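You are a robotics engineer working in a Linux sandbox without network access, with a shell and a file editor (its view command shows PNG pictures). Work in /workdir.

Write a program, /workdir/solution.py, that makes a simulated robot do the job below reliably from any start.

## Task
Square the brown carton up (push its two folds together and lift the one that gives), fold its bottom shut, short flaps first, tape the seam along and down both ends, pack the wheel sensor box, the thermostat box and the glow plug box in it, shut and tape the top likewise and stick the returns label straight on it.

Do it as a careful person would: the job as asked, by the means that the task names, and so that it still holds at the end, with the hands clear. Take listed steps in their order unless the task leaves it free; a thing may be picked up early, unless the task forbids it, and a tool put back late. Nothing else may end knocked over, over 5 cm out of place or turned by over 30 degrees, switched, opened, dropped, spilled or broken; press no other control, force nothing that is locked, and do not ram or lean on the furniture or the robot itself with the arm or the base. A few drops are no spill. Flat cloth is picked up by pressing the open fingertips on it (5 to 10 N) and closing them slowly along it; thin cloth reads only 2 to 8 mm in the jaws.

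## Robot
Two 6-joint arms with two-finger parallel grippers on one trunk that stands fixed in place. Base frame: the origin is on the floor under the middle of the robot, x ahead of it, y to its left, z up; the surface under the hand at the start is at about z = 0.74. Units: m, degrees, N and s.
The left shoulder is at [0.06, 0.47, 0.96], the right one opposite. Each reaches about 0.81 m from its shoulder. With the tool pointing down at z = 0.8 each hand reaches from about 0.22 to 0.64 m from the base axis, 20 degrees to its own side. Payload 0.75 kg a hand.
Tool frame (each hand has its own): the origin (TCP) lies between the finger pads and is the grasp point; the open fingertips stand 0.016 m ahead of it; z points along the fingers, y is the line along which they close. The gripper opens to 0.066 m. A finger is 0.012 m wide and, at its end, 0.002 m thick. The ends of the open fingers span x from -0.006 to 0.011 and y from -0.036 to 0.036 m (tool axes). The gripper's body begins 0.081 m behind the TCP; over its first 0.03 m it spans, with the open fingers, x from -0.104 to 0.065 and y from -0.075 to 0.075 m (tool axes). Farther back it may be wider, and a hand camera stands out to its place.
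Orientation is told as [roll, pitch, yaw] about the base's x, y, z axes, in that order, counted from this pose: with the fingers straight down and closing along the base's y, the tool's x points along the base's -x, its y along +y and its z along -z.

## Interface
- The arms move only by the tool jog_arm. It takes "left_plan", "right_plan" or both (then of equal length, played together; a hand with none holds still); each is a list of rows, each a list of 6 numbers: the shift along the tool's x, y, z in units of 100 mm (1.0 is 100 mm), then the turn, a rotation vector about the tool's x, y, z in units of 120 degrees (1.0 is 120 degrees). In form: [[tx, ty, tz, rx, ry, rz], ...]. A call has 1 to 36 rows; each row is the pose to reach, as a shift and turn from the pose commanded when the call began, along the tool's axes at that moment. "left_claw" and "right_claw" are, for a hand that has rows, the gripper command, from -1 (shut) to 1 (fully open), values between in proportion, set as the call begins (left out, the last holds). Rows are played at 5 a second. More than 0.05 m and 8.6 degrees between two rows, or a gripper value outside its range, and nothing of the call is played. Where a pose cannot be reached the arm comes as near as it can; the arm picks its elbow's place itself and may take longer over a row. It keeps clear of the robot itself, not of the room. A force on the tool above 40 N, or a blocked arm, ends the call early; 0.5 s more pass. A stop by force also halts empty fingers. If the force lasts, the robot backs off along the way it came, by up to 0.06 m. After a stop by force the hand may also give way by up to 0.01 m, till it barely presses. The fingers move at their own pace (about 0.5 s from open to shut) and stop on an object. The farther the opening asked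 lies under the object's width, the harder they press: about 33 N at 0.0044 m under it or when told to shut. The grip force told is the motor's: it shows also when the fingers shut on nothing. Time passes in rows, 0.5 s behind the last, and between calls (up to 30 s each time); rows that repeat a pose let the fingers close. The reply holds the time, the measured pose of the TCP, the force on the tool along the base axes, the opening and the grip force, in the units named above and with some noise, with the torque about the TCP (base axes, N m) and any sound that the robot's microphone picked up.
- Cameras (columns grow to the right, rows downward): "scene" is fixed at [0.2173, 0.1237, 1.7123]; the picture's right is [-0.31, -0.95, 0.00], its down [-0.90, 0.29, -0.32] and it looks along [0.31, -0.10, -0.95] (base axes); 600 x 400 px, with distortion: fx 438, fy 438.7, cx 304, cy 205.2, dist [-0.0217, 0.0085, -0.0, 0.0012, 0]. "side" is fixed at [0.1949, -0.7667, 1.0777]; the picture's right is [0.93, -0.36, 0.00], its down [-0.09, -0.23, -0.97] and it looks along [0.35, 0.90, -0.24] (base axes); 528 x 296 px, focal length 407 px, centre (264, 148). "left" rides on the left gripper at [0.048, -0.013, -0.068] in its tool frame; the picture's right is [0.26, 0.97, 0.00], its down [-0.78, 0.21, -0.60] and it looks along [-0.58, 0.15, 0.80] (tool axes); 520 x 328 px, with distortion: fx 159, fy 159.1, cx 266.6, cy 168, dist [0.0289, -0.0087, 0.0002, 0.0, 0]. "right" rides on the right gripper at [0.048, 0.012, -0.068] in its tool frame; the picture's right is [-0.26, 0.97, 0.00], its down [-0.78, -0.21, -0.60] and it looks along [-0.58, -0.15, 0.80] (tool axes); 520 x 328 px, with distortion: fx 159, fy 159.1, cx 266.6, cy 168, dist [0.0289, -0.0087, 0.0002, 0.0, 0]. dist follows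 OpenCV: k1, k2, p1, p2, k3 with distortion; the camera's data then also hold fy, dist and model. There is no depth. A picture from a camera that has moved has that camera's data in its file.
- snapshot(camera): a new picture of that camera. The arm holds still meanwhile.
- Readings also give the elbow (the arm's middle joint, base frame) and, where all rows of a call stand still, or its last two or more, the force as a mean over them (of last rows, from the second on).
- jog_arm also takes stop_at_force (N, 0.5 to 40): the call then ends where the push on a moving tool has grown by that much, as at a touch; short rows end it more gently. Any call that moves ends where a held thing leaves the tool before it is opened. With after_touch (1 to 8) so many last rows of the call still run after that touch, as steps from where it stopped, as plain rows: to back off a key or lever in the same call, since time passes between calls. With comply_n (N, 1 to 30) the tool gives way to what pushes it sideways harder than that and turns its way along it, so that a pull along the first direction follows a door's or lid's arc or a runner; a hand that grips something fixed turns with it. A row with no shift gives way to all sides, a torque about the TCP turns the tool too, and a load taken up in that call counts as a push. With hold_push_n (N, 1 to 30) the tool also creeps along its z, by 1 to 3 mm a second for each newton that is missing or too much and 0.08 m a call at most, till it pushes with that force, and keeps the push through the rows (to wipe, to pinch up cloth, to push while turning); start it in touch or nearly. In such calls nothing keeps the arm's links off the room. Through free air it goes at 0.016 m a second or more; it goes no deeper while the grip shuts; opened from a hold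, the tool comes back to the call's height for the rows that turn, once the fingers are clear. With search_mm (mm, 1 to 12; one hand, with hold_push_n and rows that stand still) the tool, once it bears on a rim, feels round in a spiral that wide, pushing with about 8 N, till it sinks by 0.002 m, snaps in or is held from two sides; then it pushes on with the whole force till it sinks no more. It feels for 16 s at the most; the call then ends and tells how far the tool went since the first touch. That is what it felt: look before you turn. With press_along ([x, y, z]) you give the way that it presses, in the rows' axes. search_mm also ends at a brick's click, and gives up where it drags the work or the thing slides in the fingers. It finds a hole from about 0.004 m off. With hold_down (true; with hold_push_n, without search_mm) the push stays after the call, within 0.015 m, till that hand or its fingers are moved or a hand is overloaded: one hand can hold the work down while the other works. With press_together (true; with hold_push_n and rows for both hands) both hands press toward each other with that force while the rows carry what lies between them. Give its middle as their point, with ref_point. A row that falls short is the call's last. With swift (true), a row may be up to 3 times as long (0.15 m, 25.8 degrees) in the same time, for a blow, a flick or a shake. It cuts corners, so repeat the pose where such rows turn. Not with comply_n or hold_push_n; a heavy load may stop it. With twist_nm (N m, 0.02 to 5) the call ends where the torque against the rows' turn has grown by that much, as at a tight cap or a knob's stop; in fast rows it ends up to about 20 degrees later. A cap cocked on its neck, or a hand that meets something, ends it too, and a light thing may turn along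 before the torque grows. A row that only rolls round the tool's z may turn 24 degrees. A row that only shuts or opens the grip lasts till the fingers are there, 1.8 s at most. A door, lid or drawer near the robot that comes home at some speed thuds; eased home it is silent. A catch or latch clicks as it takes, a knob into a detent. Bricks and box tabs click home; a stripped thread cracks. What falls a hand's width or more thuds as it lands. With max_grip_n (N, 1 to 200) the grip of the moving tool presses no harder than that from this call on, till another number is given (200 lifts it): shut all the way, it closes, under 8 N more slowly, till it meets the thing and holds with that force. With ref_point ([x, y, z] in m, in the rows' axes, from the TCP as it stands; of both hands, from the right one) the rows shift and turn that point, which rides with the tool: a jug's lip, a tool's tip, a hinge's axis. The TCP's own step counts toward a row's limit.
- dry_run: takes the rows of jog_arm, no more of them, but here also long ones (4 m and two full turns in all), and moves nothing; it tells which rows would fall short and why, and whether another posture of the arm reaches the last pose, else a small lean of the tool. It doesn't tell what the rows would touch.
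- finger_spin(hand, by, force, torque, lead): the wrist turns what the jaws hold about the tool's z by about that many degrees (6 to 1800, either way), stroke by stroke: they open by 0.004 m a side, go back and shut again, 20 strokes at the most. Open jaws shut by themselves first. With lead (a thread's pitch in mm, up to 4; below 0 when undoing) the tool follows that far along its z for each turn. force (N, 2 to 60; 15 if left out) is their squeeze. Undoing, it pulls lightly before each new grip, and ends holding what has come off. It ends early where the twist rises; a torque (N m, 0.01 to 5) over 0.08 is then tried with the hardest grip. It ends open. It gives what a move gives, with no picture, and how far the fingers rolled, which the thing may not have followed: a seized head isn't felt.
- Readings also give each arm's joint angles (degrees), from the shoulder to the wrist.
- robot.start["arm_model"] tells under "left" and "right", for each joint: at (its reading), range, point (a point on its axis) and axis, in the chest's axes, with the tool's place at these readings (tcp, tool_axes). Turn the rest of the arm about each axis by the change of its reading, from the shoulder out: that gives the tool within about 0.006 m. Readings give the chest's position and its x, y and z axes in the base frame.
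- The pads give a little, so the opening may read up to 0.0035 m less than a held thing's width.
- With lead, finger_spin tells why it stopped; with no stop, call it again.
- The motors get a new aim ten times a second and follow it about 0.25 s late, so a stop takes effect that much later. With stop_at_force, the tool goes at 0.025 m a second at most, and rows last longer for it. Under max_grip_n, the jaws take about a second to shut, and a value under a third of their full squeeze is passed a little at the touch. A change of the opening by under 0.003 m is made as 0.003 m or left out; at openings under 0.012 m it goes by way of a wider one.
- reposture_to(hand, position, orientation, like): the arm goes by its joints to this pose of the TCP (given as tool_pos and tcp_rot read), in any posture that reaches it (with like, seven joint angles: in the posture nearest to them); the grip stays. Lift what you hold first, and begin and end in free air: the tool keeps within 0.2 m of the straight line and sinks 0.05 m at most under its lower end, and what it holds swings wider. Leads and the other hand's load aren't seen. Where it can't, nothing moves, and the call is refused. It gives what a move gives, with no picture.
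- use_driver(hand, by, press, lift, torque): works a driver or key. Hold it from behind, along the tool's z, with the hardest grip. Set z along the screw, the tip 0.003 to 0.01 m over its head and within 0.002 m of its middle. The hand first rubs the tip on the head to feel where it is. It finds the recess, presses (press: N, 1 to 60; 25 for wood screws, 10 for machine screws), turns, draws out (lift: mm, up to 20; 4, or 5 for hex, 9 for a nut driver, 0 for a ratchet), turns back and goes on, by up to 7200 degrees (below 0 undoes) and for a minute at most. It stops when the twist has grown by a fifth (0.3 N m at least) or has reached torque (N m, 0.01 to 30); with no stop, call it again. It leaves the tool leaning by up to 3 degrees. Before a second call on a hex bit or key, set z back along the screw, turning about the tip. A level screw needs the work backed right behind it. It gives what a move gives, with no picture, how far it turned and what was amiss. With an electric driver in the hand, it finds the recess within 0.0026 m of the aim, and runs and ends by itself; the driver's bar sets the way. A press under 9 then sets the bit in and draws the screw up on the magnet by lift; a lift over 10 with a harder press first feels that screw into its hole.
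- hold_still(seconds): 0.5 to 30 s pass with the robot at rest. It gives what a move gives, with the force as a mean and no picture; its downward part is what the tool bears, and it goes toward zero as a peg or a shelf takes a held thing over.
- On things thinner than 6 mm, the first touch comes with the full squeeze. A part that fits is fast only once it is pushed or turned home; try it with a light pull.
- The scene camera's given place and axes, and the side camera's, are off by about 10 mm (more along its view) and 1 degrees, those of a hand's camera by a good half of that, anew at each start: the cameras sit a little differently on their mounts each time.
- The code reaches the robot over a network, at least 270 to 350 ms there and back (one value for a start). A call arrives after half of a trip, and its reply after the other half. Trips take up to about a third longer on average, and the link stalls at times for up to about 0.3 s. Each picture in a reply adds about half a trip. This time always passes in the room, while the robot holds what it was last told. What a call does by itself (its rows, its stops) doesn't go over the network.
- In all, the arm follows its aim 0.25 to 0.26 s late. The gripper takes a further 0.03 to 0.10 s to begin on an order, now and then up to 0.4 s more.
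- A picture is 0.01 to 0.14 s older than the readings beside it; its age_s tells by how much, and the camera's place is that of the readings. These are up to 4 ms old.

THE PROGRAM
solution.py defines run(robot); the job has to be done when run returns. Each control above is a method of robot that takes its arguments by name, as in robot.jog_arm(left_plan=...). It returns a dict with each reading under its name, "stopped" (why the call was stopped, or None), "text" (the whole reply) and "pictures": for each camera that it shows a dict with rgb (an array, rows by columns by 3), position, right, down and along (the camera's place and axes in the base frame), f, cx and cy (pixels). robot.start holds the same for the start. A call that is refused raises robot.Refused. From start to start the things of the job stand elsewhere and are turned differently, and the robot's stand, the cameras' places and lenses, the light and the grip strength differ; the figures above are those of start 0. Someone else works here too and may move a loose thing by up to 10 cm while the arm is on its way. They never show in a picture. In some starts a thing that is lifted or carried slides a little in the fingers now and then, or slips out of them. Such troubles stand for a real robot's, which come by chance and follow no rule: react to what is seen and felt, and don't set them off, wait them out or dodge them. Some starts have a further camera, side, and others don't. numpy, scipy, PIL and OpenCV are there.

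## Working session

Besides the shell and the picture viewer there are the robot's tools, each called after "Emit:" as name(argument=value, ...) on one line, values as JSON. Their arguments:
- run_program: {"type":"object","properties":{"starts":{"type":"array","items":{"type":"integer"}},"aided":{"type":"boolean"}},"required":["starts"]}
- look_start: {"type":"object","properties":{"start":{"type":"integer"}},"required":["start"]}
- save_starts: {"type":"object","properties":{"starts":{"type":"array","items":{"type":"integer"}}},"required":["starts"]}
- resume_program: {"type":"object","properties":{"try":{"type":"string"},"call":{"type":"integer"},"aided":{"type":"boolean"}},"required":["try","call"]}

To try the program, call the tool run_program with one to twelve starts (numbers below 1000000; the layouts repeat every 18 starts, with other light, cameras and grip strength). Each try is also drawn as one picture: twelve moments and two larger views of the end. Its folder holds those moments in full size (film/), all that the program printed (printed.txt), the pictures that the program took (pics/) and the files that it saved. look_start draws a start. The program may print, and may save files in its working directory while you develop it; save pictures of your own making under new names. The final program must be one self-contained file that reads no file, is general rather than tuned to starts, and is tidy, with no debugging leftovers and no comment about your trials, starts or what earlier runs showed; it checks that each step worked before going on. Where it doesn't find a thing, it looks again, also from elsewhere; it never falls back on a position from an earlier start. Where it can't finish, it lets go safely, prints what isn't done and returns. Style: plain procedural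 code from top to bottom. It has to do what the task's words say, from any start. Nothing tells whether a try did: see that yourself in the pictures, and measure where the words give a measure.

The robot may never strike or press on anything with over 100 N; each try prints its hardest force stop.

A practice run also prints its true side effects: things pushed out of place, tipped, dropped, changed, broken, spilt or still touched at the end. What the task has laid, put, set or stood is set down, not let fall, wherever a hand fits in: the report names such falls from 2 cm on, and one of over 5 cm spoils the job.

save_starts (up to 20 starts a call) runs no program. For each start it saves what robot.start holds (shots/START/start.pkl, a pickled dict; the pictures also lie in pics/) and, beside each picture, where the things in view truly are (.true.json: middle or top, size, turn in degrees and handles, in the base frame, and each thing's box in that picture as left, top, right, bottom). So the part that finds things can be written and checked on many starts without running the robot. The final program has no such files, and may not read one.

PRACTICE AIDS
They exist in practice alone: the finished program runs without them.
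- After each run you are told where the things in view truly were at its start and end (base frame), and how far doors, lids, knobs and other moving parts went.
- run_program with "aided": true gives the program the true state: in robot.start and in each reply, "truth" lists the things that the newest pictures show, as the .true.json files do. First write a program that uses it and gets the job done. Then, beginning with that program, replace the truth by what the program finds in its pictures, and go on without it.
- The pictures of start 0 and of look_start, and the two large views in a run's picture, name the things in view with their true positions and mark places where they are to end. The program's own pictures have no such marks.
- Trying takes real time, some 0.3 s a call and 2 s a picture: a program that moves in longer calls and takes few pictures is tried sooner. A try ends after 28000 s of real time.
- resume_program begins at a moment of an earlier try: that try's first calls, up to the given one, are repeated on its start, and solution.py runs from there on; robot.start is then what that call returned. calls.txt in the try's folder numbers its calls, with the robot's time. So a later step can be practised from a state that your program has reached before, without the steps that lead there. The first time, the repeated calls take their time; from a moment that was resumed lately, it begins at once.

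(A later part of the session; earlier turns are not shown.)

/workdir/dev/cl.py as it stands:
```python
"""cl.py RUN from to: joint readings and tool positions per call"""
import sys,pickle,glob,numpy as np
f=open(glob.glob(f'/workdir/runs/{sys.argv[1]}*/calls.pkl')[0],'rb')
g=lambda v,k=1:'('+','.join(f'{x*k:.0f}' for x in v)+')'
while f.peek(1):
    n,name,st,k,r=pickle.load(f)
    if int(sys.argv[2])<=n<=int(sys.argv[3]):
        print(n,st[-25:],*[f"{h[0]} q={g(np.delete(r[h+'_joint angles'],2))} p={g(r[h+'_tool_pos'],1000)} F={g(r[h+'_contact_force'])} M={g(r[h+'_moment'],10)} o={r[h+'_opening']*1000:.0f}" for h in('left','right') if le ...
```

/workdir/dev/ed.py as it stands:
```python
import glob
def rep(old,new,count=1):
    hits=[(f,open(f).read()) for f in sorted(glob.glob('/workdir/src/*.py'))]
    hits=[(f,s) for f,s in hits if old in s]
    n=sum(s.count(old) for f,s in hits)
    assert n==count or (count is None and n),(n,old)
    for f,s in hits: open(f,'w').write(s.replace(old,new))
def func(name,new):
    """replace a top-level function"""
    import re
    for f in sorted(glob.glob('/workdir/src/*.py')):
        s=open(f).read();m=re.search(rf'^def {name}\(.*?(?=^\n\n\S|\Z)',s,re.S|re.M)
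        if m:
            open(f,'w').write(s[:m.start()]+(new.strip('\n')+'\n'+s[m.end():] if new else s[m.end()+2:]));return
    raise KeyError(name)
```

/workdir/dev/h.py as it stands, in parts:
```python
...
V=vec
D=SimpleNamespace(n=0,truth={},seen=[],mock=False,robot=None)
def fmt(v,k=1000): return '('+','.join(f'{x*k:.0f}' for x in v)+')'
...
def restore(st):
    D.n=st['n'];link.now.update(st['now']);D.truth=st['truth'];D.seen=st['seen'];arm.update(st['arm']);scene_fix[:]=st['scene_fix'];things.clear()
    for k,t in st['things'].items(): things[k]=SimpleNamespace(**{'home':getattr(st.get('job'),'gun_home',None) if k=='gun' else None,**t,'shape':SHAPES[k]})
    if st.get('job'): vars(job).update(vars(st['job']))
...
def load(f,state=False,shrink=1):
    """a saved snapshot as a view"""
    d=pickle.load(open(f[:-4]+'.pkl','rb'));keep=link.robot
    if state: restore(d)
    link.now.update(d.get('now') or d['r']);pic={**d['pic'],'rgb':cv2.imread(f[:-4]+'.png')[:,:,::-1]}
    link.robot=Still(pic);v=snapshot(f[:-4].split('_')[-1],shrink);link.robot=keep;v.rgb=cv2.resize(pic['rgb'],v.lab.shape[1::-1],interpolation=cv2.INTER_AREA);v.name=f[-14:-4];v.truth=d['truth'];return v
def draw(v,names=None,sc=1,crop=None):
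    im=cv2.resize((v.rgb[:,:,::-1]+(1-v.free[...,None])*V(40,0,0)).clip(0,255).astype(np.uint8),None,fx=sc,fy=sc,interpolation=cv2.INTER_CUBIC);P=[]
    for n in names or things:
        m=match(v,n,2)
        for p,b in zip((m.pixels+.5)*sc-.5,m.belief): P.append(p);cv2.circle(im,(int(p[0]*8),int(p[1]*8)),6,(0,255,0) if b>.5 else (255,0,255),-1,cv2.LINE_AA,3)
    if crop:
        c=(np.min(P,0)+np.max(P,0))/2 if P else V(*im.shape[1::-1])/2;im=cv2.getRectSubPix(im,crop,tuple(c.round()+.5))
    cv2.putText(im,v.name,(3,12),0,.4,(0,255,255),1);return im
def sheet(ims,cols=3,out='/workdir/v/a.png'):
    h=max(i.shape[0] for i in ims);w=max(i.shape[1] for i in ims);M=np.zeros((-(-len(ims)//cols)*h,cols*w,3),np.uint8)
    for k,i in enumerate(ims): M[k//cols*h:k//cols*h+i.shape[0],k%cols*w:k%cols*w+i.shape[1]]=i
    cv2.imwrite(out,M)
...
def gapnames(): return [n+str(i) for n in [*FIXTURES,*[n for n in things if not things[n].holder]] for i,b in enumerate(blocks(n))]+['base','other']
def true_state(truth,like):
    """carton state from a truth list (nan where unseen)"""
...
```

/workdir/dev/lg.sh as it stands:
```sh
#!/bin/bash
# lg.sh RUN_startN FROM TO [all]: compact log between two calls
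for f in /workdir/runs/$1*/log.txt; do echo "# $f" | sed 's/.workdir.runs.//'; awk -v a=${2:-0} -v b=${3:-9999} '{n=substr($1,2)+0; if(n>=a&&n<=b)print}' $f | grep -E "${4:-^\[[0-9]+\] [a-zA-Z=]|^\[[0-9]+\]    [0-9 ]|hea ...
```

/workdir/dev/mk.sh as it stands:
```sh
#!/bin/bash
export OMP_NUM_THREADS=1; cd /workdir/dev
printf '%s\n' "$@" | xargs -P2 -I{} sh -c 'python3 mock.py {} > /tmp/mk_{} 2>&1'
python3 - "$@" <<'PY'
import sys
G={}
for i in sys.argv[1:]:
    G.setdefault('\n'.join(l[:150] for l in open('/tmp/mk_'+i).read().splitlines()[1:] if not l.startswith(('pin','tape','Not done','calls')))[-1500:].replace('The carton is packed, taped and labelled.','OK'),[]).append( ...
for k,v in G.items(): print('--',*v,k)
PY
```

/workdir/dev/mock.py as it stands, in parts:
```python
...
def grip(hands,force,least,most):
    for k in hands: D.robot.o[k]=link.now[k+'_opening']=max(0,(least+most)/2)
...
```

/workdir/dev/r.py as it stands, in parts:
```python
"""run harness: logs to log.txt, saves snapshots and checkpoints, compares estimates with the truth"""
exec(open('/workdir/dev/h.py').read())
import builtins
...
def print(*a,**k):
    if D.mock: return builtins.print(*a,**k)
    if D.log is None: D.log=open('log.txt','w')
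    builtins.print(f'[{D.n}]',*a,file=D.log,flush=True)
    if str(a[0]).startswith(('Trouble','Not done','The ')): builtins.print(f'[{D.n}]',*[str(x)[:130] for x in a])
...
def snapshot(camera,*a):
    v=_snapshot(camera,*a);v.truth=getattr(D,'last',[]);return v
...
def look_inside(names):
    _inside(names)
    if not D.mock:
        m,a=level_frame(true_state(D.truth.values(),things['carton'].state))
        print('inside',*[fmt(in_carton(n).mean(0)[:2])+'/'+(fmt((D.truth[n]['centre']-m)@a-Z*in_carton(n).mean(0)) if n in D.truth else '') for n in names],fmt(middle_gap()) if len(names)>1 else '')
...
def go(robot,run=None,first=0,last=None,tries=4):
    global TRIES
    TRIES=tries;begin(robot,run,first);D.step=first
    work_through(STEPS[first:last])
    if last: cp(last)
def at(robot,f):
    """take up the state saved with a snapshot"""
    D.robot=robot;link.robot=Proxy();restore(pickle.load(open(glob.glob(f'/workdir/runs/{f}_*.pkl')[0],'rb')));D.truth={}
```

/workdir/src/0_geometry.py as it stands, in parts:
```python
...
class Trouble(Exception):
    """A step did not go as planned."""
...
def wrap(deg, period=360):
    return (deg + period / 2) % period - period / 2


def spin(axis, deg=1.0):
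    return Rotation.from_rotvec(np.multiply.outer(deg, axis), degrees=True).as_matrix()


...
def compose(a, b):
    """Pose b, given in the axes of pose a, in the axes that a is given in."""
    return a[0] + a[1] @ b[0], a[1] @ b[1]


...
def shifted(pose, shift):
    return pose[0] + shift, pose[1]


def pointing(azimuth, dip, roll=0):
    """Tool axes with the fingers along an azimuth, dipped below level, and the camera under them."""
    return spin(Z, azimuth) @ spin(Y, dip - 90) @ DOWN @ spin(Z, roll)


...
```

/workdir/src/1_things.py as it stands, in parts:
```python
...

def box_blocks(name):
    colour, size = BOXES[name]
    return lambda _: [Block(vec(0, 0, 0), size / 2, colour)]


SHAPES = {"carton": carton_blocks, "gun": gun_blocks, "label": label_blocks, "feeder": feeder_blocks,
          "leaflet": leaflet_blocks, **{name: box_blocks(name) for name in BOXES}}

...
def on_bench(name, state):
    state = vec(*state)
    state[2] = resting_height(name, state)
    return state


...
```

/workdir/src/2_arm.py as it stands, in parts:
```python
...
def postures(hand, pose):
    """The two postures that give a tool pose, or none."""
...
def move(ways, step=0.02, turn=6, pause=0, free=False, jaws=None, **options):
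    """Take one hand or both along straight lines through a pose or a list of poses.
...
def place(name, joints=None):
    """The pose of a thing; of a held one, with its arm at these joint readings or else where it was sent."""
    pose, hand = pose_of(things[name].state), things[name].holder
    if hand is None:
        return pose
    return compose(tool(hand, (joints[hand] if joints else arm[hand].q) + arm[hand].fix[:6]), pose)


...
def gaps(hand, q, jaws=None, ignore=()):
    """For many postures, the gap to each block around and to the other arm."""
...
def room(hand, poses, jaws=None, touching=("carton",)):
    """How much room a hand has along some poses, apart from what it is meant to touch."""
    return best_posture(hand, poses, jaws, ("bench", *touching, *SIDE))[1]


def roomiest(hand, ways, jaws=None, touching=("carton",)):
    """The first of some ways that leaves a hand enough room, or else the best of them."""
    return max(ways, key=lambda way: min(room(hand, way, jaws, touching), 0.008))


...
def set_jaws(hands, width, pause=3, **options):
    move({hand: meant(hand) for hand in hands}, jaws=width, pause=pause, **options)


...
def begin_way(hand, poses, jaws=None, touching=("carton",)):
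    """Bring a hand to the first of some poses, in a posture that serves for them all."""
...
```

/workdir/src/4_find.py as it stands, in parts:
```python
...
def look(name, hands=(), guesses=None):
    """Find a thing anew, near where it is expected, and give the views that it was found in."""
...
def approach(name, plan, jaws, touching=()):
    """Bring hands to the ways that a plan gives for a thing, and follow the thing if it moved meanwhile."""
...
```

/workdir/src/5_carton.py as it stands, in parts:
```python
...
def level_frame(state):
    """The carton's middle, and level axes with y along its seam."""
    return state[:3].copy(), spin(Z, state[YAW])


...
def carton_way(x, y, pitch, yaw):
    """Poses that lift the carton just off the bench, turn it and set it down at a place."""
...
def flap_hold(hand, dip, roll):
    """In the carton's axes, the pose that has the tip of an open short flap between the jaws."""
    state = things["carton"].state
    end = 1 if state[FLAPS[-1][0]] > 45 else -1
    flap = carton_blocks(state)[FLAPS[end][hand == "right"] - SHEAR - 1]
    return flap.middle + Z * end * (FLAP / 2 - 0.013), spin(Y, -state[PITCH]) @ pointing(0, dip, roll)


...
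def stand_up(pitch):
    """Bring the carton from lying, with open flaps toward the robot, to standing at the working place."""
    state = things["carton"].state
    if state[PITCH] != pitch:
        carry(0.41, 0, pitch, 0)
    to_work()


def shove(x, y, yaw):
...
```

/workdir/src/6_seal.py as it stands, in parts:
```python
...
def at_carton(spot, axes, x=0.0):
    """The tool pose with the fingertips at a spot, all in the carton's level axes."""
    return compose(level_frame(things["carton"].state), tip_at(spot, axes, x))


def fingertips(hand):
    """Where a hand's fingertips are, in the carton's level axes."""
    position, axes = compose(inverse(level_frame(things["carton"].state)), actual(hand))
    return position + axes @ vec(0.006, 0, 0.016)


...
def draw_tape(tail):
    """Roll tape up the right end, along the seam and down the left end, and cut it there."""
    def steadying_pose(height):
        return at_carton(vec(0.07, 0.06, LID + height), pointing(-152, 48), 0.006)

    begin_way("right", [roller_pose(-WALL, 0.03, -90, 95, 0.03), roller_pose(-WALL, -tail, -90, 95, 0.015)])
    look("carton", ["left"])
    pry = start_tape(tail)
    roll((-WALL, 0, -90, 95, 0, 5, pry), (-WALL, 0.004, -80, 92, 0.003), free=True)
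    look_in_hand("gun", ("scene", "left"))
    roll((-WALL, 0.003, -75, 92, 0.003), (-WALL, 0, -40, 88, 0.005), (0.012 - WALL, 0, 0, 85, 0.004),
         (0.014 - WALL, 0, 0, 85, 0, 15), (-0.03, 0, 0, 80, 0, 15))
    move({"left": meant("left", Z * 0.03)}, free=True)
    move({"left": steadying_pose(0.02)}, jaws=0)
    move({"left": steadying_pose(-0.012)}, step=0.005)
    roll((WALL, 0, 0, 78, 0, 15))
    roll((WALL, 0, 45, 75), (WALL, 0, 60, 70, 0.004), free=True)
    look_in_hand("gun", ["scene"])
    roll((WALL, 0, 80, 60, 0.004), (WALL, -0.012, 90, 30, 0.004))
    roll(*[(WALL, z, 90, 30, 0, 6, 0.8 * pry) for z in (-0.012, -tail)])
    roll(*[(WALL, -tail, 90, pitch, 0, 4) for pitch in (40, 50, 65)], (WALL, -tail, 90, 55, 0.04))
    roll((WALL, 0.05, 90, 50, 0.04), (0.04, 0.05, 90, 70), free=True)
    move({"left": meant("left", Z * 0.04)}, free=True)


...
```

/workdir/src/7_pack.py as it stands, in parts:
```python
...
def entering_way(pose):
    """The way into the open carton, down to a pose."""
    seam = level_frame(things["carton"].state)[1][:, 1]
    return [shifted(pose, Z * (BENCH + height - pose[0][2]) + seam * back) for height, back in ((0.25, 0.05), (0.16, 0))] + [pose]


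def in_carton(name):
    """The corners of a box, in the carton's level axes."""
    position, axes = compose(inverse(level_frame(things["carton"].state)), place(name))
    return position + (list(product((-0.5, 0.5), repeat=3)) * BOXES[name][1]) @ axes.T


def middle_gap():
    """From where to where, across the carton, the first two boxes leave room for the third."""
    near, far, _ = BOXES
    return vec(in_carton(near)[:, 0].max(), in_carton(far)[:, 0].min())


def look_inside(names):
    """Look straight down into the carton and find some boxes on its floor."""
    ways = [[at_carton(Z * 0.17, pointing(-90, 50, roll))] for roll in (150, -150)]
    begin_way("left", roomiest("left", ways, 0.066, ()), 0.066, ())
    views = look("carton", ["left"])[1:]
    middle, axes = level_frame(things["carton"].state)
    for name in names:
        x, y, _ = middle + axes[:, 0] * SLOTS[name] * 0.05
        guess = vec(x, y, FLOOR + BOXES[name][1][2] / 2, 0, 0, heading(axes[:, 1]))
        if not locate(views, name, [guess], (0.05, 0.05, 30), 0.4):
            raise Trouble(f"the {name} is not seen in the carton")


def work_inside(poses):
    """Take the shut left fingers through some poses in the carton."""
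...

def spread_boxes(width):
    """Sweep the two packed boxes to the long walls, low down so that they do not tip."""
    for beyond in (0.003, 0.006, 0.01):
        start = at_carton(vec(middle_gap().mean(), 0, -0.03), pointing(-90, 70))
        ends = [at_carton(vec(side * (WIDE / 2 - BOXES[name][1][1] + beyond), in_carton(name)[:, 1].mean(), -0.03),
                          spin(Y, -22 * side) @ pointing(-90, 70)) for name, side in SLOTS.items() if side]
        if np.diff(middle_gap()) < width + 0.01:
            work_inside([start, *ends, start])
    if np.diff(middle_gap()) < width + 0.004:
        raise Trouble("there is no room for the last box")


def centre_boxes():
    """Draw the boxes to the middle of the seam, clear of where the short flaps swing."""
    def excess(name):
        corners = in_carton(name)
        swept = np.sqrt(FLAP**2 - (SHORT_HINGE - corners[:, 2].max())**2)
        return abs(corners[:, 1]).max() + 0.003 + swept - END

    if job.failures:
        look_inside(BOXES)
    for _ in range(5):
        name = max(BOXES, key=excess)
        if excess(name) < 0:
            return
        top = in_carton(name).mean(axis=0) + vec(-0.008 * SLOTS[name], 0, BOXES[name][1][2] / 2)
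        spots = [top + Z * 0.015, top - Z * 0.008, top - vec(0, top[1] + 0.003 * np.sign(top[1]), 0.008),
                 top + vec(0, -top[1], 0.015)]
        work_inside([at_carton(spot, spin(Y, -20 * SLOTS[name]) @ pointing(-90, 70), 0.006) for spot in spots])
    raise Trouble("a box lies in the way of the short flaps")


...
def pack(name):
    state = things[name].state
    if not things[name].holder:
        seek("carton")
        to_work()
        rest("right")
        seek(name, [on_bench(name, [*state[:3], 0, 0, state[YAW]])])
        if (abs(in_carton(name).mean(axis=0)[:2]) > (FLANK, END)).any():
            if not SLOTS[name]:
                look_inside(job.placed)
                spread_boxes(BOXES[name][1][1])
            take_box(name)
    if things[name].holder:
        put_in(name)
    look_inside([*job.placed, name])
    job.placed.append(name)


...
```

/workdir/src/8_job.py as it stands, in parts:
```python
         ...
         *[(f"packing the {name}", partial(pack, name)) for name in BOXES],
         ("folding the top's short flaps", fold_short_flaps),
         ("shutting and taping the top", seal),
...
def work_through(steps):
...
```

View /workdir/v/a.png

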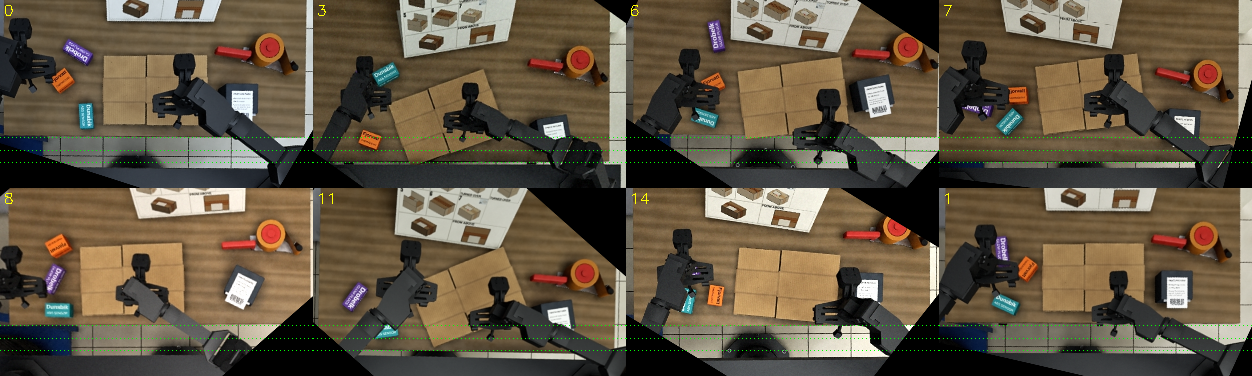

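```bash
cd /workdir && python3 - <<'E'
import sys;sys.path.insert(0,'/workdir/dev')
from ed import *
func('carry','''
def carrying_ways(x, y, pitch, yaw):
    """The hands' ways to the open short flaps, with the carton to a place, and away from it."""
    def carrying_way(hand, roll, dip):
        way = [compose(pose, flap_hold(hand, dip, roll)) for pose in carton_way(x, y, pitch, yaw)]
        back = pointing(state[YAW], dip + 20)[:, 2] * -0.055
        away = shifted(way[-1], back) if pitch % 180 else (way[-1][0] + Z * 0.045, pointing(yaw, 68, roll))
        return [shifted(way[0], back), *way, away]

    state = things["carton"].state
    dips = (22, 18, 25, 14) if pitch != state[PITCH] else (35, 45, 55) if pitch % 180 else (68, 80, 55)
    return {hand: roomiest(hand, [carrying_way(hand, *lean) for lean in product((0, 180), dips)], 0.04) for hand in SIDE}


def carry(x, y, pitch, yaw):
    """Take the carton by its open short flaps and set it down at a place."""
    state = things["carton"].state
    ways = approach("carton", partial(carrying_ways, x, y, pitch, yaw), 0.04)
    move({hand: way[:2] for hand, way in ways.items()}, step=0.01)
    try:
        grip(SIDE, 15, 0.0005, 0.008)
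        move({hand: way[2:-2] for hand, way in ways.items()}, step=0.014)
        move({hand: way[-2] for hand, way in ways.items()}, step=0.005)
        state[:] = on_bench("carton", [x, y, 0, 0, pitch, yaw, *state[SHEAR:]])
    finally:
        set_jaws(SIDE, 0.03)
    move({hand: way[-1] for hand, way in ways.items()}, step=0.01, free=True)
    look("carton", SIDE)
''')
rep('''    if state[PITCH] != pitch:
        carry(0.41, 0, pitch, 0)
''','''    if state[PITCH] != pitch:
        if min(room(hand, way, 0.04) for hand, way in carrying_ways(0.41, 0, pitch, 0).items()) < 0.003:
            carry(0.49, 0.04, state[PITCH], 0)
        carry(0.41, 0, pitch, 0)
''')
rep('(0.04, 0.05, 90, 70), free=True)','(-0.02, 0.05, 90, 75), free=True)')
import re
s=open('/workdir/src/6_seal.py').read();open('/workdir/src/6_seal.py','w').write(re.sub(r'\broll\(','guide_roller(',s))
E
bash dev/mk.sh 11 14
cat > solution.py <<'E'
exec(open('/workdir/dev/r.py').read())
def run(robot): go(robot,'078_start27',6,11,tries=1)
E
```

```text
-- 11 14 OK
```

Emit:
resume_program(try="078_start27", call=241, aided=true)

```text
start 27: the program ran to its end; ended at 851 s after 78 calls; force stops 1, the hardest at 42 N; side effects: none; picture: runs/085_start27/film.png
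truly, at the start (base frame, m): brown carton middle [0.48, 0.065, 0.742], turned -90.0 degrees; wheel sensor box middle [0.595, 0.383, 0.758], turned -8.0 degrees; brown carton inside top [0.435, 0.065, 0.828], turned -90.0 degrees; thermostat box middle [0.481, 0.369, 0.76], turned -150.0 degrees; glow plug box middle [0.596, 0.251, 0.754], turned -46.0 degrees; returns label middle [0.405, -0.33, 0.815], turned -90.0 degrees; brown carton back bottom flap middle [0.386, -0.105, 0.752], turned to 0.0 degrees (shut 90.0, open 0.0); brown carton front bottom flap middle [0.386, 0.065, 0.742], turned to 0.0 degrees (shut 90.0, open 0.0); brown carton back wall middle [0.48, -0.105, 0.752], turned to 178.0 degrees (shut 90.0, open 0.0); brown carton left bottom flap middle [0.39, 0.1, 0.749], turned to 0.0 degrees (shut 90.0, open 0.0); brown carton left wall middle [0.48, 0.1, 0.749], turned to 2.0 degrees (shut 90.0, open 0.0); brown carton back top flap middle [0.574, -0.105, 0.752], turned to 0.0 degrees (shut 90.0, open 0.0); brown carton right top flap middle [0.57, -0.14, 0.745], turned to -0.0 degrees (shut 90.0, open 0.0); brown carton front top flap middle [0.574, 0.065, 0.742], turned to 0.0 degrees (shut 90.0, open 0.0); brown carton left top flap middle [0.57, 0.1, 0.749], turned to 0.0 degrees (shut 90.0, open 0.0); label feeder middle [0.431, -0.33, 0.777], turned -90.0 degrees
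truly, at the end (base frame, m): brown carton middle [0.511, -0.004, 0.792], turned -54.0 degrees; wheel sensor box middle [0.4, -0.088, 0.765], turned -46.0 degrees; brown carton inside top [0.441, -0.055, 0.748], turned -54.0 degrees; thermostat box middle [0.488, -0.027, 0.767], turned 120.0 degrees; glow plug box middle [0.597, 0.281, 0.754], turned -27.0 degrees; returns label middle [0.405, -0.33, 0.815], turned -90.0 degrees; label feeder middle [0.431, -0.33, 0.777], turned -90.0 degrees; brown carton back top flap middle [0.374, -0.112, 0.886], turned to -1.5 degrees (shut 90.0, open 0.0); brown carton right top flap middle [0.515, -0.155, 0.882], turned to 1.1 degrees (shut 90.0, open 0.0); brown carton back wall middle [0.375, -0.111, 0.792], turned to 92.2 degrees (shut 90.0, open 0.0)
truly, parts that move: brown carton back bottom flap turns from 90 (shut) to 0 (open) degrees: 0 at the start, 0 to 90.3 on the way, 90.2 at the end; brown carton front bottom flap turns from 90 (shut) to 0 (open) degrees: 0 at the start, 0 to 90.3 on the way, 90.2 at the end; brown carton back wall turns from 90 (shut) to 0 (open) degrees: 178 at the start, 45 to 178 on the way, 92.2 at the end; brown carton left bottom flap turns from 90 (shut) to 0 (open) degrees: 0 at the start, -0.7 to 153.2 on the way, 89.9 at the end; brown carton left wall turns from 90 (shut) to 0 (open) degrees: 2 at the start, 2 to 135 on the way, 87.8 at the end; brown carton back top flap turns from 90 (shut) to 0 (open) degrees: 0 at the start, -2.9 to 0.8 on the way, -1.5 at the end; brown carton right top flap turns from 90 (shut) to 0 (open) degrees: -0 at the start, -0.1 to 1.2 on the way, 1.1 at the end; brown carton front top flap turns from 90 (shut) to 0 (open) degrees: 0 at the start,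 0 to 14.2 on the way, 0.6 at the end
[313] Trouble while packing the glow plug box: stopped in row 20 (left hand): the force on the tool passed its limit at 42 N (the readin
[319] Not done: packing the glow plug box, folding the top's short flaps, shutting and taping the top
```

```bash
cd /workdir && bash dev/lg.sh 085 | grep -v "carton s" | cut -c1-150
```

```text
# 085_start27/log.txt
[244] wheel sensor s 0.80 (598,384,758) -8 | true-est (-3,-1,0) yaw -0 tilt 0
[248] wheel sensor sl 0.84 (597,384,758) -8 | true-est (-2,-1,0) yaw 0 tilt 0
[255] in hand wheel sensor (1,0,5) (0,0,0) true-est (-4,0,2) yaw -1 tilt 17
[262] wheel sensor l 0.76 (408,-68,765) 127 | true-est (-3,-1,-0) yaw 0 tilt 0
[262] inside (-35,3)/(-35,2,-0) 
[262] == cp 7 t=700
[264] thermostat s 0.85 (484,370,760) 30 | true-est (-3,-1,0) yaw 0 tilt 0
[269] thermostat ls 0.85 (483,369,760) 30 | true-est (-2,-0,0) yaw 0 tilt 0
[278] in hand thermostat (-1,1,1) (-0,0,0) true-est (-3,-0,2) yaw 1 tilt 17
[284] wheel sensor l 0.76 (406,-70,765) 127 | true-est (-3,-1,-0) yaw 0 tilt 0
[284] thermostat l 0.67 (468,-26,767) 127 | true-est (-2,1,-0) yaw -1 tilt 0
[284] inside (-35,2)/(-36,1,-0) (42,1)/(42,2,-0) (-8,14)
[284] == cp 8 t=757
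[286] glow plug s 0.86 (599,282,754) -27 | true-est (-3,-0,0) yaw 0 tilt 0
[289] wheel sensor l 0.75 (406,-70,765) 127 | true-est (-3,-1,-0) yaw 0 tilt 0
[289] thermostat l 0.67 (468,-25,767) 127 | true-est (-2,0,-0) yaw -1 tilt 0
[289] inside (-35,2)/(-36,1,-0) (42,1)/(42,2,-0) (-8,14)
[298] wheel sensor l 0.51 (372,-99,765) 134 | true-est (21,22,-0) yaw -1 tilt 0
[298] thermostat l 0.71 (485,-17,767) 120 | true-est (-3,-0,-0) yaw 0 tilt 0
[298] inside (-85,-3)/(-53,1,-0) (54,-1)/(54,-2,-0) (-52,23)
[302] glow plug sl 0.88 (599,283,754) -27 | true-est (-3,-1,0) yaw 0 tilt 0
[309] in hand glow plug (1,1,0) (-0,1,0) true-est (-2,-0,1) yaw -0 tilt 1
[310] . pack:178>put_in:156 lF=(-6,8,-1) o=45.2 stopped in row 20 (left hand): the force on the tool passed its limit at 42 N (the readings are from a
[310] raised at pack:178>put_in:156
[310] == cp t310 t=834
[313] state (439,-47,792) 0 360 36 88 0/1/1/1 | true (443,-58,792) 0 360 36 88 1/1/-2/1
[313] Trouble while packing the glow plug: stopped in row 20 (left hand): the force on the tool passed its limit at 42 N (the readings are from after 
[318] == cp 12 t=847
[319] == cp 11 t=851
```

```bash
cd /workdir && cat > /tmp/t4.py <<'E'
exec(open('/workdir/dev/h.py').read())
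I=[]
for n,m in((284,285),(298,301)):
    f=glob.glob(f'/workdir/runs/085*/s{m}_*.pkl')[0];restore(pickle.load(open(f,'rb')));v=load(glob.glob(f'/workdir/runs/085*/s{n}_left.png')[0]);I.append(draw(v,list(BOXES)[:2],2.5,(520,420)))
sheet(I,2)
E
python3 /tmp/t4.py; python3 dev/cl.py 085 290 296
```

```text
290 k_inside:102>set_jaws:348 l q=(55,32,69,-1,40,-150) p=(425,-43,974) F=(6,-8,-2) M=(1,-0,0) o=0
291 :102>travel:341>swing:168 l q=(54,34,55,0,71,-1) p=(403,-3,991) F=(-8,11,-5) M=(-2,-2,-0) o=0
292 boxes:116>work_inside:103 l q=(54,58,53,-0,50,-1) p=(432,-46,779) F=(2,-4,7) M=(2,2,-0) o=0
293 boxes:116>work_inside:104 l q=(54,58,52,0,50,-2) p=(434,-42,776) F=(7,-10,-4) M=(1,0,0) o=0
294 boxes:116>work_inside:105 l q=(54,35,55,0,71,-2) p=(406,-3,988) F=(8,-12,2) M=(-2,-1,0) o=0
295 ok_inside:89>set_jaws:348 l q=(54,35,55,0,72,-2) p=(405,-2,987) F=(2,-2,-4) M=(-2,-1,-0) o=66
296 e:89>travel:341>swing:168 l q=(55,31,70,-2,40,-149) p=(426,-42,975) F=(7,-9,-0) M=(0,1,0) o=66
```

View /workdir/v/a.png

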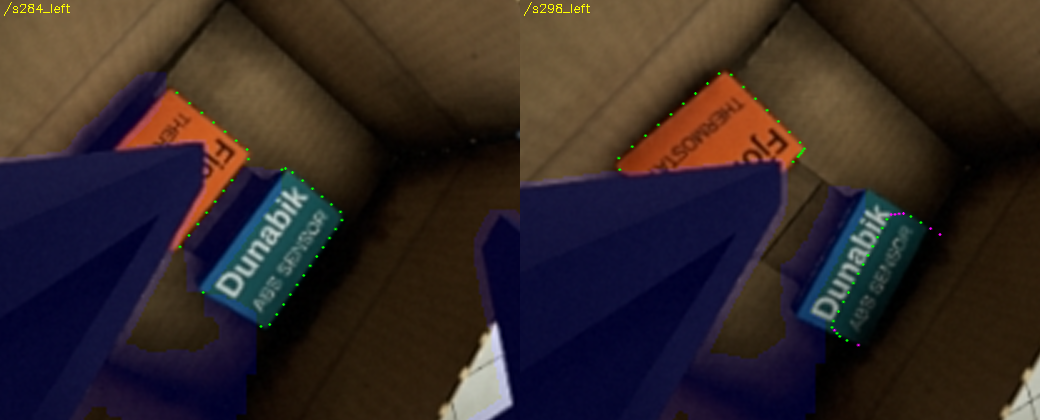

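```bash
cd /workdir && python3 - <<'E'
import sys;sys.path.insert(0,'/workdir/dev')
from ed import *
rep('[[at_carton(Z * 0.17, pointing(-90, 50, roll))] for roll in (150, -150)]','[[at_carton(vec(0, 0.05, 0.17), pointing(-90, 70, roll))] for roll in (160, -160, 145, -145)]')
E
cat > solution.py <<'E'
exec(open('/workdir/dev/r.py').read())
def rep(tag):
    T=[]
    for c in('left','scene'): snapshot(c);T+=D.last
    s=true_state(T,things['carton'].state);m,a=level_frame(s);N={t['name']:t for t in T}
    print('R',tag,'tip',fmt(fingertips('left')),'c',fmt((s[:3]-things['carton'].state[:3])@a),fmt(s[11:],1),*[fmt((N[b]['centre']-m)@a)+f" {wrap(N[b]['yaw']-s[5],90):.0f} t{N[b]['tilt']}" for b in list(BOXES)[:2] if b in N])
def run(robot):
    at(robot,'085_start27/s289')
    look_inside(job.placed)
    start = at_carton(vec(middle_gap().mean(), -.006, -0.03), pointing(-90, 70))
    way=entering_way(start);begin_way("left", way, 0, ("carton", *BOXES));move({"left": way}, step=0.015, free=True);rep('in')
    for name,side in list(SLOTS.items())[:2]:
        for x in(.02,.03,.036,.042):
            move({'left':at_carton(vec(side*x,-.006,-.03),spin(Y,-22*side*min(1,x/.03))@pointing(-90,70))},step=.005,turn=3);rep(side*x)
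        move({'left':start},step=.005,turn=3);rep('back')
    move({"left": way[1::-1]}, free=True)
    look_inside(job.placed)
E
```

```text
(no output)
```

Emit:
resume_program(try="085_start27", call=289, aided=true)

```text
start 27: the program ran to its end; ended at 825 s after 43 calls; force stops 0; side effects: none; picture: runs/086_start27/film.png
truly, at the start (base frame, m): brown carton middle [0.48, 0.065, 0.742], turned -90.0 degrees; wheel sensor box middle [0.595, 0.383, 0.758], turned -8.0 degrees; brown carton inside top [0.435, 0.065, 0.828], turned -90.0 degrees; thermostat box middle [0.481, 0.369, 0.76], turned -150.0 degrees; glow plug box middle [0.596, 0.251, 0.754], turned -46.0 degrees; returns label middle [0.405, -0.33, 0.815], turned -90.0 degrees; brown carton back bottom flap middle [0.386, -0.105, 0.752], turned to 0.0 degrees (shut 90.0, open 0.0); brown carton front bottom flap middle [0.386, 0.065, 0.742], turned to 0.0 degrees (shut 90.0, open 0.0); brown carton back wall middle [0.48, -0.105, 0.752], turned to 178.0 degrees (shut 90.0, open 0.0); brown carton left bottom flap middle [0.39, 0.1, 0.749], turned to 0.0 degrees (shut 90.0, open 0.0); brown carton left wall middle [0.48, 0.1, 0.749], turned to 2.0 degrees (shut 90.0, open 0.0); brown carton back top flap middle [0.574, -0.105, 0.752], turned to 0.0 degrees (shut 90.0, open 0.0); brown carton right top flap middle [0.57, -0.14, 0.745], turned to -0.0 degrees (shut 90.0, open 0.0); brown carton front top flap middle [0.574, 0.065, 0.742], turned to 0.0 degrees (shut 90.0, open 0.0); brown carton left top flap middle [0.57, 0.1, 0.749], turned to 0.0 degrees (shut 90.0, open 0.0); label feeder middle [0.431, -0.33, 0.777], turned -90.0 degrees
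truly, at the end (base frame, m): brown carton middle [0.505, 0.013, 0.792], turned -53.0 degrees; wheel sensor box middle [0.394, -0.077, 0.765], turned -49.0 degrees; brown carton inside top [0.437, -0.039, 0.748], turned -53.0 degrees; thermostat box middle [0.485, -0.008, 0.765], turned 127.0 degrees; glow plug box middle [0.596, 0.282, 0.754], turned -27.0 degrees; returns label middle [0.405, -0.33, 0.815], turned -90.0 degrees; brown carton left top flap middle [0.365, 0.055, 0.882], turned to 0.5 degrees (shut 90.0, open 0.0); brown carton back top flap middle [0.372, -0.097, 0.886], turned to 0.3 degrees (shut 90.0, open 0.0); brown carton front top flap middle [0.505, 0.013, 0.886], turned to 0.1 degrees (shut 90.0, open 0.0); brown carton right top flap middle [0.512, -0.138, 0.882], turned to 1.1 degrees (shut 90.0, open 0.0); brown carton left wall middle [0.364, 0.055, 0.792], turned to 87.8 degrees (shut 90.0, open 0.0); brown carton back wall middle [0.371, -0.097, 0.792], turned to 92.2 degrees (shut 90.0, open 0.0); brown carton left bottom flap middle [0.392, 0.022, 0.746], turned to 89.8 degrees (shut 90.0, open 0.0); brown carton back bottom flap middle [0.406, -0.071, 0.742], turned to 90.1 degrees (shut 90.0, open 0.0); brown carton front bottom flap middle [0.471, -0.013, 0.742], turned to 90.1 degrees (shut 90.0, open 0.0); brown carton right wall middle [0.512, -0.139, 0.792], turned to 87.8 degrees (shut 90.0, open 0.0)
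truly, parts that move: brown carton back bottom flap turns from 90 (shut) to 0 (open) degrees: 0 at the start, 0 to 90.2 on the way, 90.1 at the end; brown carton front bottom flap turns from 90 (shut) to 0 (open) degrees: 0 at the start, 0 to 90.2 on the way, 90.1 at the end; brown carton back wall turns from 90 (shut) to 0 (open) degrees: 178 at the start, 92.2 to 178 on the way, 92.2 at the end; brown carton left bottom flap turns from 90 (shut) to 0 (open) degrees: 0 at the start, 0 to 89.9 on the way, 89.8 at the end; brown carton left wall turns from 90 (shut) to 0 (open) degrees: 2 at the start, 2 to 87.8 on the way, 87.8 at the end; brown carton back top flap turns from 90 (shut) to 0 (open) degrees: 0 at the start, 0 to 0.8 on the way, 0.3 at the end; brown carton right top flap turns from 90 (shut) to 0 (open) degrees: -0 at the start, -0 to 1.1 on the way, 1.1 at the end; brown carton front top flap turns from 90 (shut) to 0 (open) degrees: 0 at the start, 0 to 1.1 on the way, 0.1 at the end
```

```bash
cd /workdir && bash dev/lg.sh 086 | cut -c1-150
```

```text
# 086_start27/log.txt
[292] carton sl 0.83 (435,-50,792) 0 360 37 88 1/0/1/0 | true (433,-51,792) 0 360 37 88 1/1/1/0
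[292] wheel sensor l 0.71 (404,-71,765) 127 | true-est (-2,-1,-0) yaw 0 tilt 0
[292] thermostat l 0.76 (465,-26,767) 128 | true-est (-2,-1,-0) yaw -1 tilt 0
[292] inside (-37,2)/(-37,2,-0) (39,1)/(38,1,-0) (-10,11)
[297] R in tip (-1,-2,-29) c (-2,1,-0) (nan,1,1,0) (-38,2,-27) 1 t0 (38,1,-25) 0 t0
[300] R -0.02 tip (-19,-1,-33) c (-2,1,-0) (nan,1,1,0) (-49,1,-27) 6 t0 (39,1,-25) 0 t0
[303] R -0.03 tip (-27,-1,-33) c (-2,0,-0) (nan,1,1,0) (-54,0,-27) 5 t0 (39,1,-25) 0 t0
[306] R -0.036 tip (-35,0,-35) c (-9,2,-0) (nan,1,1,0) (-54,-0,-27) 6 t0 (39,1,-25) 1 t0
[309] R -0.042 tip (-41,1,-35) c (-14,3,-0) (nan,1,1,0) (-56,-1,-27) 4 t0 (39,2,-25) 1 t0
[312] R back tip (-5,-0,-33) c (-14,3,-0) (nan,1,1,0) (-56,-1,-27) 4 t0 (50,0,-25) -3 t0
[315] R 0.02 tip (15,-2,-32) c (-7,3,-0) (nan,1,1,0) (-57,-1,-27) 4 t0 (55,-1,-25) -4 t0
[318] R 0.03 tip (27,-1,-32) c (-1,3,-0) (nan,1,1,0) (-56,-1,-27) 3 t0 (57,-1,-26) -1 t3
[321] R 0.036 tip (33,-0,-33) c (5,5,-0) (nan,1,1,0) (-56,-1,-27) 3 t0 (58,-1,-26) 0 t3
[324] R 0.042 tip (37,-0,-34) c (8,4,-0) (nan,1,1,0) (-56,-0,-27) 4 t0 (58,-0,-27) -0 t3
[327] R back tip (0,1,-36) c (8,4,-0) (nan,1,1,0) (-55,-1,-27) 4 t0 (58,-0,-27) -0 t3
[332] carton sl 0.83 (441,-42,792) 0 360 37 88 1/0/1/0 | true (438,-42,792) 0 360 38 88 1/1/0/0
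[332] wheel sensor l 0.66 (393,-80,765) 134 | true-est (1,3,-0) yaw -3 tilt 0
[332] thermostat l 0.82 (486,-6,767) 128 | true-est (-1,-2,-2) yaw -1 tilt 3
[332] inside (-61,-1)/(-56,-1,-0) (58,1)/(58,-2,-2) (-30,30)
```

```bash
cd /workdir && python3 - <<'E'
import sys;sys.path.insert(0,'/workdir/dev')
from ed import *
func('box_blocks','''
def box_blocks(name, state):
    """A box; of one that lies in the carton, only its top, as its sides are in the dark there."""
    colour, size = BOXES[name]
    if state[2] - size[2] / 2 > BENCH + BOARD:
        return [Block(Z * size / 2, size / 2 * (1, 1, 0.01), colour)]
    return [Block(vec(0, 0, 0), size / 2, colour)]
''')
rep('{name: box_blocks(name) for name in BOXES}','{name: partial(box_blocks, name) for name in BOXES}')
rep('on_bench(name, [*state[:3], 0, 0, state[YAW]])','on_bench(name, [*state[:2], 0, 0, 0, state[YAW]])')
func('spread_boxes','''
def spread_boxes(width):
    """Push the two packed boxes to the long walls, each near both its ends."""
    def push(x, y):
        return at_carton(vec(x, y - 0.008, -0.028), spin(Y, np.clip(-700 * x, -22, 22)) @ pointing(-90, 70))

    for beyond in (0.001, 0.004, 0.008):
        if np.diff(middle_gap()) > width + 0.009:
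            return
        way = [push(middle_gap().mean(), 0)]
        for name, along in zip(np.repeat(job.placed, 2), (-0.02, 0.02, 0.016, -0.016)):
            x, y = SLOTS[name] * (WIDE / 2 - BOXES[name][1][1] + beyond), in_carton(name)[:, 1].mean() + along
            way += [push(0, y), push(x, y), push(0, y)]
        work_inside(way + [push(0, 0)])
    if np.diff(middle_gap()) < width + 0.004:
        raise Trouble("there is no room for the last box")
''')
rep('''                look_inside(job.placed)
                spread_boxes''','''                spread_boxes''')
rep('''    for beyond in (0.001, 0.004, 0.008):''','''    look_inside(job.placed)
    for beyond in (0.001, 0.004, 0.008):''')
E
cat > solution.py <<'E'
exec(open('/workdir/dev/r.py').read())
def run(robot):
    global TRIES
    at(robot,'085_start27/s289');TRIES=1;D.step=8;work_through(STEPS[8:])
E
python3 - <<'E'
import sys;sys.path.insert(0,'/workdir/dev')
from ed import *
rep('''         ("folding the top's short flaps"''','''         ("centring the boxes", centre_boxes),
         ("folding the top's short flaps"''')
E
```

```text
(no output)
```

Emit:
resume_program(try="085_start27", call=289, aided=true)

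```text
start 27: the program ran to its end; ended at 788 s after 10 calls; force stops 0; side effects: none; picture: runs/087_start27/film.png
truly, at the start (base frame, m): brown carton middle [0.48, 0.065, 0.742], turned -90.0 degrees; wheel sensor box middle [0.595, 0.383, 0.758], turned -8.0 degrees; brown carton inside top [0.435, 0.065, 0.828], turned -90.0 degrees; thermostat box middle [0.481, 0.369, 0.76], turned -150.0 degrees; glow plug box middle [0.596, 0.251, 0.754], turned -46.0 degrees; returns label middle [0.405, -0.33, 0.815], turned -90.0 degrees; brown carton back bottom flap middle [0.386, -0.105, 0.752], turned to 0.0 degrees (shut 90.0, open 0.0); brown carton front bottom flap middle [0.386, 0.065, 0.742], turned to 0.0 degrees (shut 90.0, open 0.0); brown carton back wall middle [0.48, -0.105, 0.752], turned to 178.0 degrees (shut 90.0, open 0.0); brown carton left bottom flap middle [0.39, 0.1, 0.749], turned to 0.0 degrees (shut 90.0, open 0.0); brown carton left wall middle [0.48, 0.1, 0.749], turned to 2.0 degrees (shut 90.0, open 0.0); brown carton back top flap middle [0.574, -0.105, 0.752], turned to 0.0 degrees (shut 90.0, open 0.0); brown carton right top flap middle [0.57, -0.14, 0.745], turned to -0.0 degrees (shut 90.0, open 0.0); brown carton front top flap middle [0.574, 0.065, 0.742], turned to 0.0 degrees (shut 90.0, open 0.0); brown carton left top flap middle [0.57, 0.1, 0.749], turned to 0.0 degrees (shut 90.0, open 0.0); label feeder middle [0.431, -0.33, 0.777], turned -90.0 degrees
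truly, at the end (base frame, m): brown carton middle [0.501, 0.003, 0.792], turned -53.0 degrees; wheel sensor box middle [0.402, -0.072, 0.765], turned -53.0 degrees; brown carton inside top [0.431, -0.048, 0.748], turned -53.0 degrees; thermostat box middle [0.463, -0.027, 0.767], turned 127.0 degrees; glow plug box middle [0.596, 0.282, 0.754], turned -27.0 degrees; returns label middle [0.405, -0.33, 0.815], turned -90.0 degrees; label feeder middle [0.431, -0.33, 0.777], turned -90.0 degrees; brown carton back top flap middle [0.366, -0.105, 0.886], turned to 0.8 degrees (shut 90.0, open 0.0); brown carton right top flap middle [0.505, -0.148, 0.882], turned to 1.1 degrees (shut 90.0, open 0.0); brown carton back wall middle [0.365, -0.105, 0.792], turned to 92.2 degrees (shut 90.0, open 0.0)
truly, parts that move: brown carton back bottom flap turns from 90 (shut) to 0 (open) degrees: 0 at the start, 0 to 90.2 on the way, 90.2 at the end; brown carton front bottom flap turns from 90 (shut) to 0 (open) degrees: 0 at the start, 0 to 90.2 on the way, 90.2 at the end; brown carton back wall turns from 90 (shut) to 0 (open) degrees: 178 at the start, 92.2 to 178 on the way, 92.2 at the end; brown carton left bottom flap turns from 90 (shut) to 0 (open) degrees: 0 at the start, 0 to 89.9 on the way, 89.9 at the end; brown carton left wall turns from 90 (shut) to 0 (open) degrees: 2 at the start, 2 to 87.8 on the way, 87.8 at the end; brown carton back top flap turns from 90 (shut) to 0 (open) degrees: 0 at the start, 0 to 0.8 on the way, 0.8 at the end; brown carton right top flap turns from 90 (shut) to 0 (open) degrees: -0 at the start, -0 to 1.1 on the way, 1.1 at the end; brown carton front top flap turns from 90 (shut) to 0 (open) degrees: 0 at the start, 0 to 0.1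 on the way, 0.1 at the end
[297] Trouble while packing the glow plug box: the left hand has no room or reach for its work.
[299] Not done: packing the glow plug box, centring the boxes, folding the top's short flaps, shutting and taping the top, sticking the label on,
```

```bash
cd /workdir && bash dev/lg.sh 087 | grep -v "carton s" | cut -c1-150
```

```text
# 087_start27/log.txt
[291] glow plug s 0.85 (599,282,754) -27 | true-est (-3,-0,0) yaw 0 tilt 0
[294] wheel sensor l 0.83 (405,-71,765) 127 | true-est (-3,-1,-0) yaw -0 tilt 0
[294] thermostat l 0.77 (465,-26,767) 128 | true-est (-2,-1,-0) yaw -1 tilt 0
[294] inside (-37,1)/(-37,2,-0) (38,1)/(38,1,-0) (-10,10)
[294] NO POSTURE left -inf
[294] 4 (425,-84,778) (50,69,33,25,60,-8) thermostat0 -0.012
[294] raised at pack:180>spread_boxes:122>work_inside:102
[294] == cp t294 t=771
[297] state (435,-50,792) 0 360 37 88 1/0/1/0 | true (433,-51,792) 0 360 37 88 1/1/1/0
[297] Trouble while packing the glow plug: the left hand has no room or reach for its work.
[297] == cp 13 t=771
```

```bash
cd /workdir && cat > /tmp/t5.py <<'E'
exec(open('/workdir/dev/h.py').read())
restore(pickle.load(open(glob.glob('/workdir/runs/087*/cp_t294.pkl')[0],'rb')))
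N=gapnames()
for dy in (0,-.02):
  things['carton'].state[:2]=V(*WORK[:2])+level_frame(things['carton'].state)[1][:2,1]*dy
  for x,y,tilt,dip in((-.034,-.028,22,70),(.031,-.024,-22,70),(.031,-.024,-16,66),(.031,-.024,-16,62),(-.034,-.028,16,62),(.05,-.01,-20,70),(.05,-.01,-20,64),(.031,.01,-16,70),(.028,0,-17,70)):
    p=at_carton(V(x,y,-.028),spin(Y,tilt)@pointing(-90,dip));q=postures('left',p)
    if not q: print(dy,x,y,tilt,dip,'out');continue
    q=min(q,key=norm);g=gaps('left',q[None],0)[0];print(dy,x,y,tilt,dip,fmt(q,1),[(n,round(v*1000)) for n,v in zip(N,g) if v<.008 and n.startswith('carton')])
E
python3 /tmp/t5.py
```

```text
0 -0.034 -0.028 22 70 (50,69,32,25,61,-8) []
0 0.031 -0.024 -22 70 (59,68,34,-26,61,11) []
0 0.031 -0.024 -16 66 (57,62,46,-21,50,10) []
0 0.031 -0.024 -16 62 (56,59,54,-24,42,13) []
0 -0.034 -0.028 16 62 (52,60,52,22,42,-10) []
0 0.05 -0.01 -20 70 (56,62,46,-25,54,11) []
0 0.05 -0.01 -20 64 (56,57,57,-29,42,16) [('carton4', 3)]
0 0.031 0.01 -16 70 (57,56,57,-22,49,12) [('carton4', 7), ('carton8', 6)]
0 0.028 0 -17 70 (57,59,52,-22,52,12) []
-0.02 -0.034 -0.028 22 70 out
-0.02 0.031 -0.024 -22 70 out
-0.02 0.031 -0.024 -16 66 (56,70,29,-19,58,7) [('carton4', 6)]
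-0.02 0.031 -0.024 -16 62 (56,65,42,-21,47,10) [('carton4', 5)]
-0.02 -0.034 -0.028 16 62 (52,66,39,20,48,-7) [('carton4', 4)]
-0.02 0.05 -0.01 -20 70 (56,70,30,-22,62,7) [('carton4', 7)]
-0.02 0.05 -0.01 -20 64 (56,63,47,-26,47,12) [('carton4', 3)]
-0.02 0.031 0.01 -16 70 (57,62,46,-20,54,10) [('carton4', 7), ('carton8', 6)]
-0.02 0.028 0 -17 70 (57,65,39,-21,58,9) []
```

```bash
cd /workdir && python3 - <<'E'
import sys;sys.path.insert(0,'/workdir/dev')
from ed import *
func('work_inside','''
def work_inside(spots):
    """Take the shut left fingertips through some spots in the carton, leaning so that the hand stays in its middle."""
    def way_at(dip):
        poses = [at_carton(spot, spin(Y, np.clip(-550 * spot[0], -20, 20)) @ pointing(-90, dip + 200 * spot[1]), 0.006)
                 for spot in spots]
        return entering_way(poses[0]) + poses[1:-1] + entering_way(poses[-1])[::-1]

    way = roomiest("left", map(way_at, (68, 64, 60)), 0, ("carton", *BOXES))
    begin_way("left", way, 0, ("carton", *BOXES))
    move({"left": way[:3]}, step=0.015, free=True)
    move({"left": way[2:-2]}, step=0.006, turn=4)
    move({"left": way[-2:]}, free=True)
    look_inside(job.placed)
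''')
func('spread_boxes','''
def spread_boxes(width):
    """Push the two packed boxes to the long walls, each near both its ends."""
    look_inside(job.placed)
    for beyond in (0.001, 0.004, 0.008):
        if np.diff(middle_gap()) > width + 0.009:
            return
        spots = [(middle_gap().mean(), 0)]
        for name, along in zip(np.repeat(job.placed, 2), (-0.024, 0.016, 0.012, -0.02)):
            x, y = SLOTS[name] * (WIDE / 2 - BOXES[name][1][1] + beyond), in_carton(name)[:, 1].mean() + along
            spots += [(x / 3, y), (x, y), (x / 3, y)]
        work_inside([vec(x, y, -0.028) for x, y in spots + [(0, 0)]])
    if np.diff(middle_gap()) < width + 0.004:
        raise Trouble("there is no room for the last box")
''')
rep('''        spots = [top + Z * 0.015, top - Z * 0.008, top - vec(0, top[1] + 0.003 * np.sign(top[1]), 0.008),
                 top + vec(0, -top[1], 0.015)]
        work_inside([at_carton(spot, spin(Y, -20 * SLOTS[name]) @ pointing(-90, 70), 0.006) for spot in spots])
''','''        work_inside([top + Z * 0.015, top - Z * 0.008, top - vec(0, top[1] + 0.003 * np.sign(top[1]), 0.008),
                     top + vec(0, -top[1], 0.015)])
''')
E
bash dev/mk.sh 0
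```

```text
-- 0 OK
```

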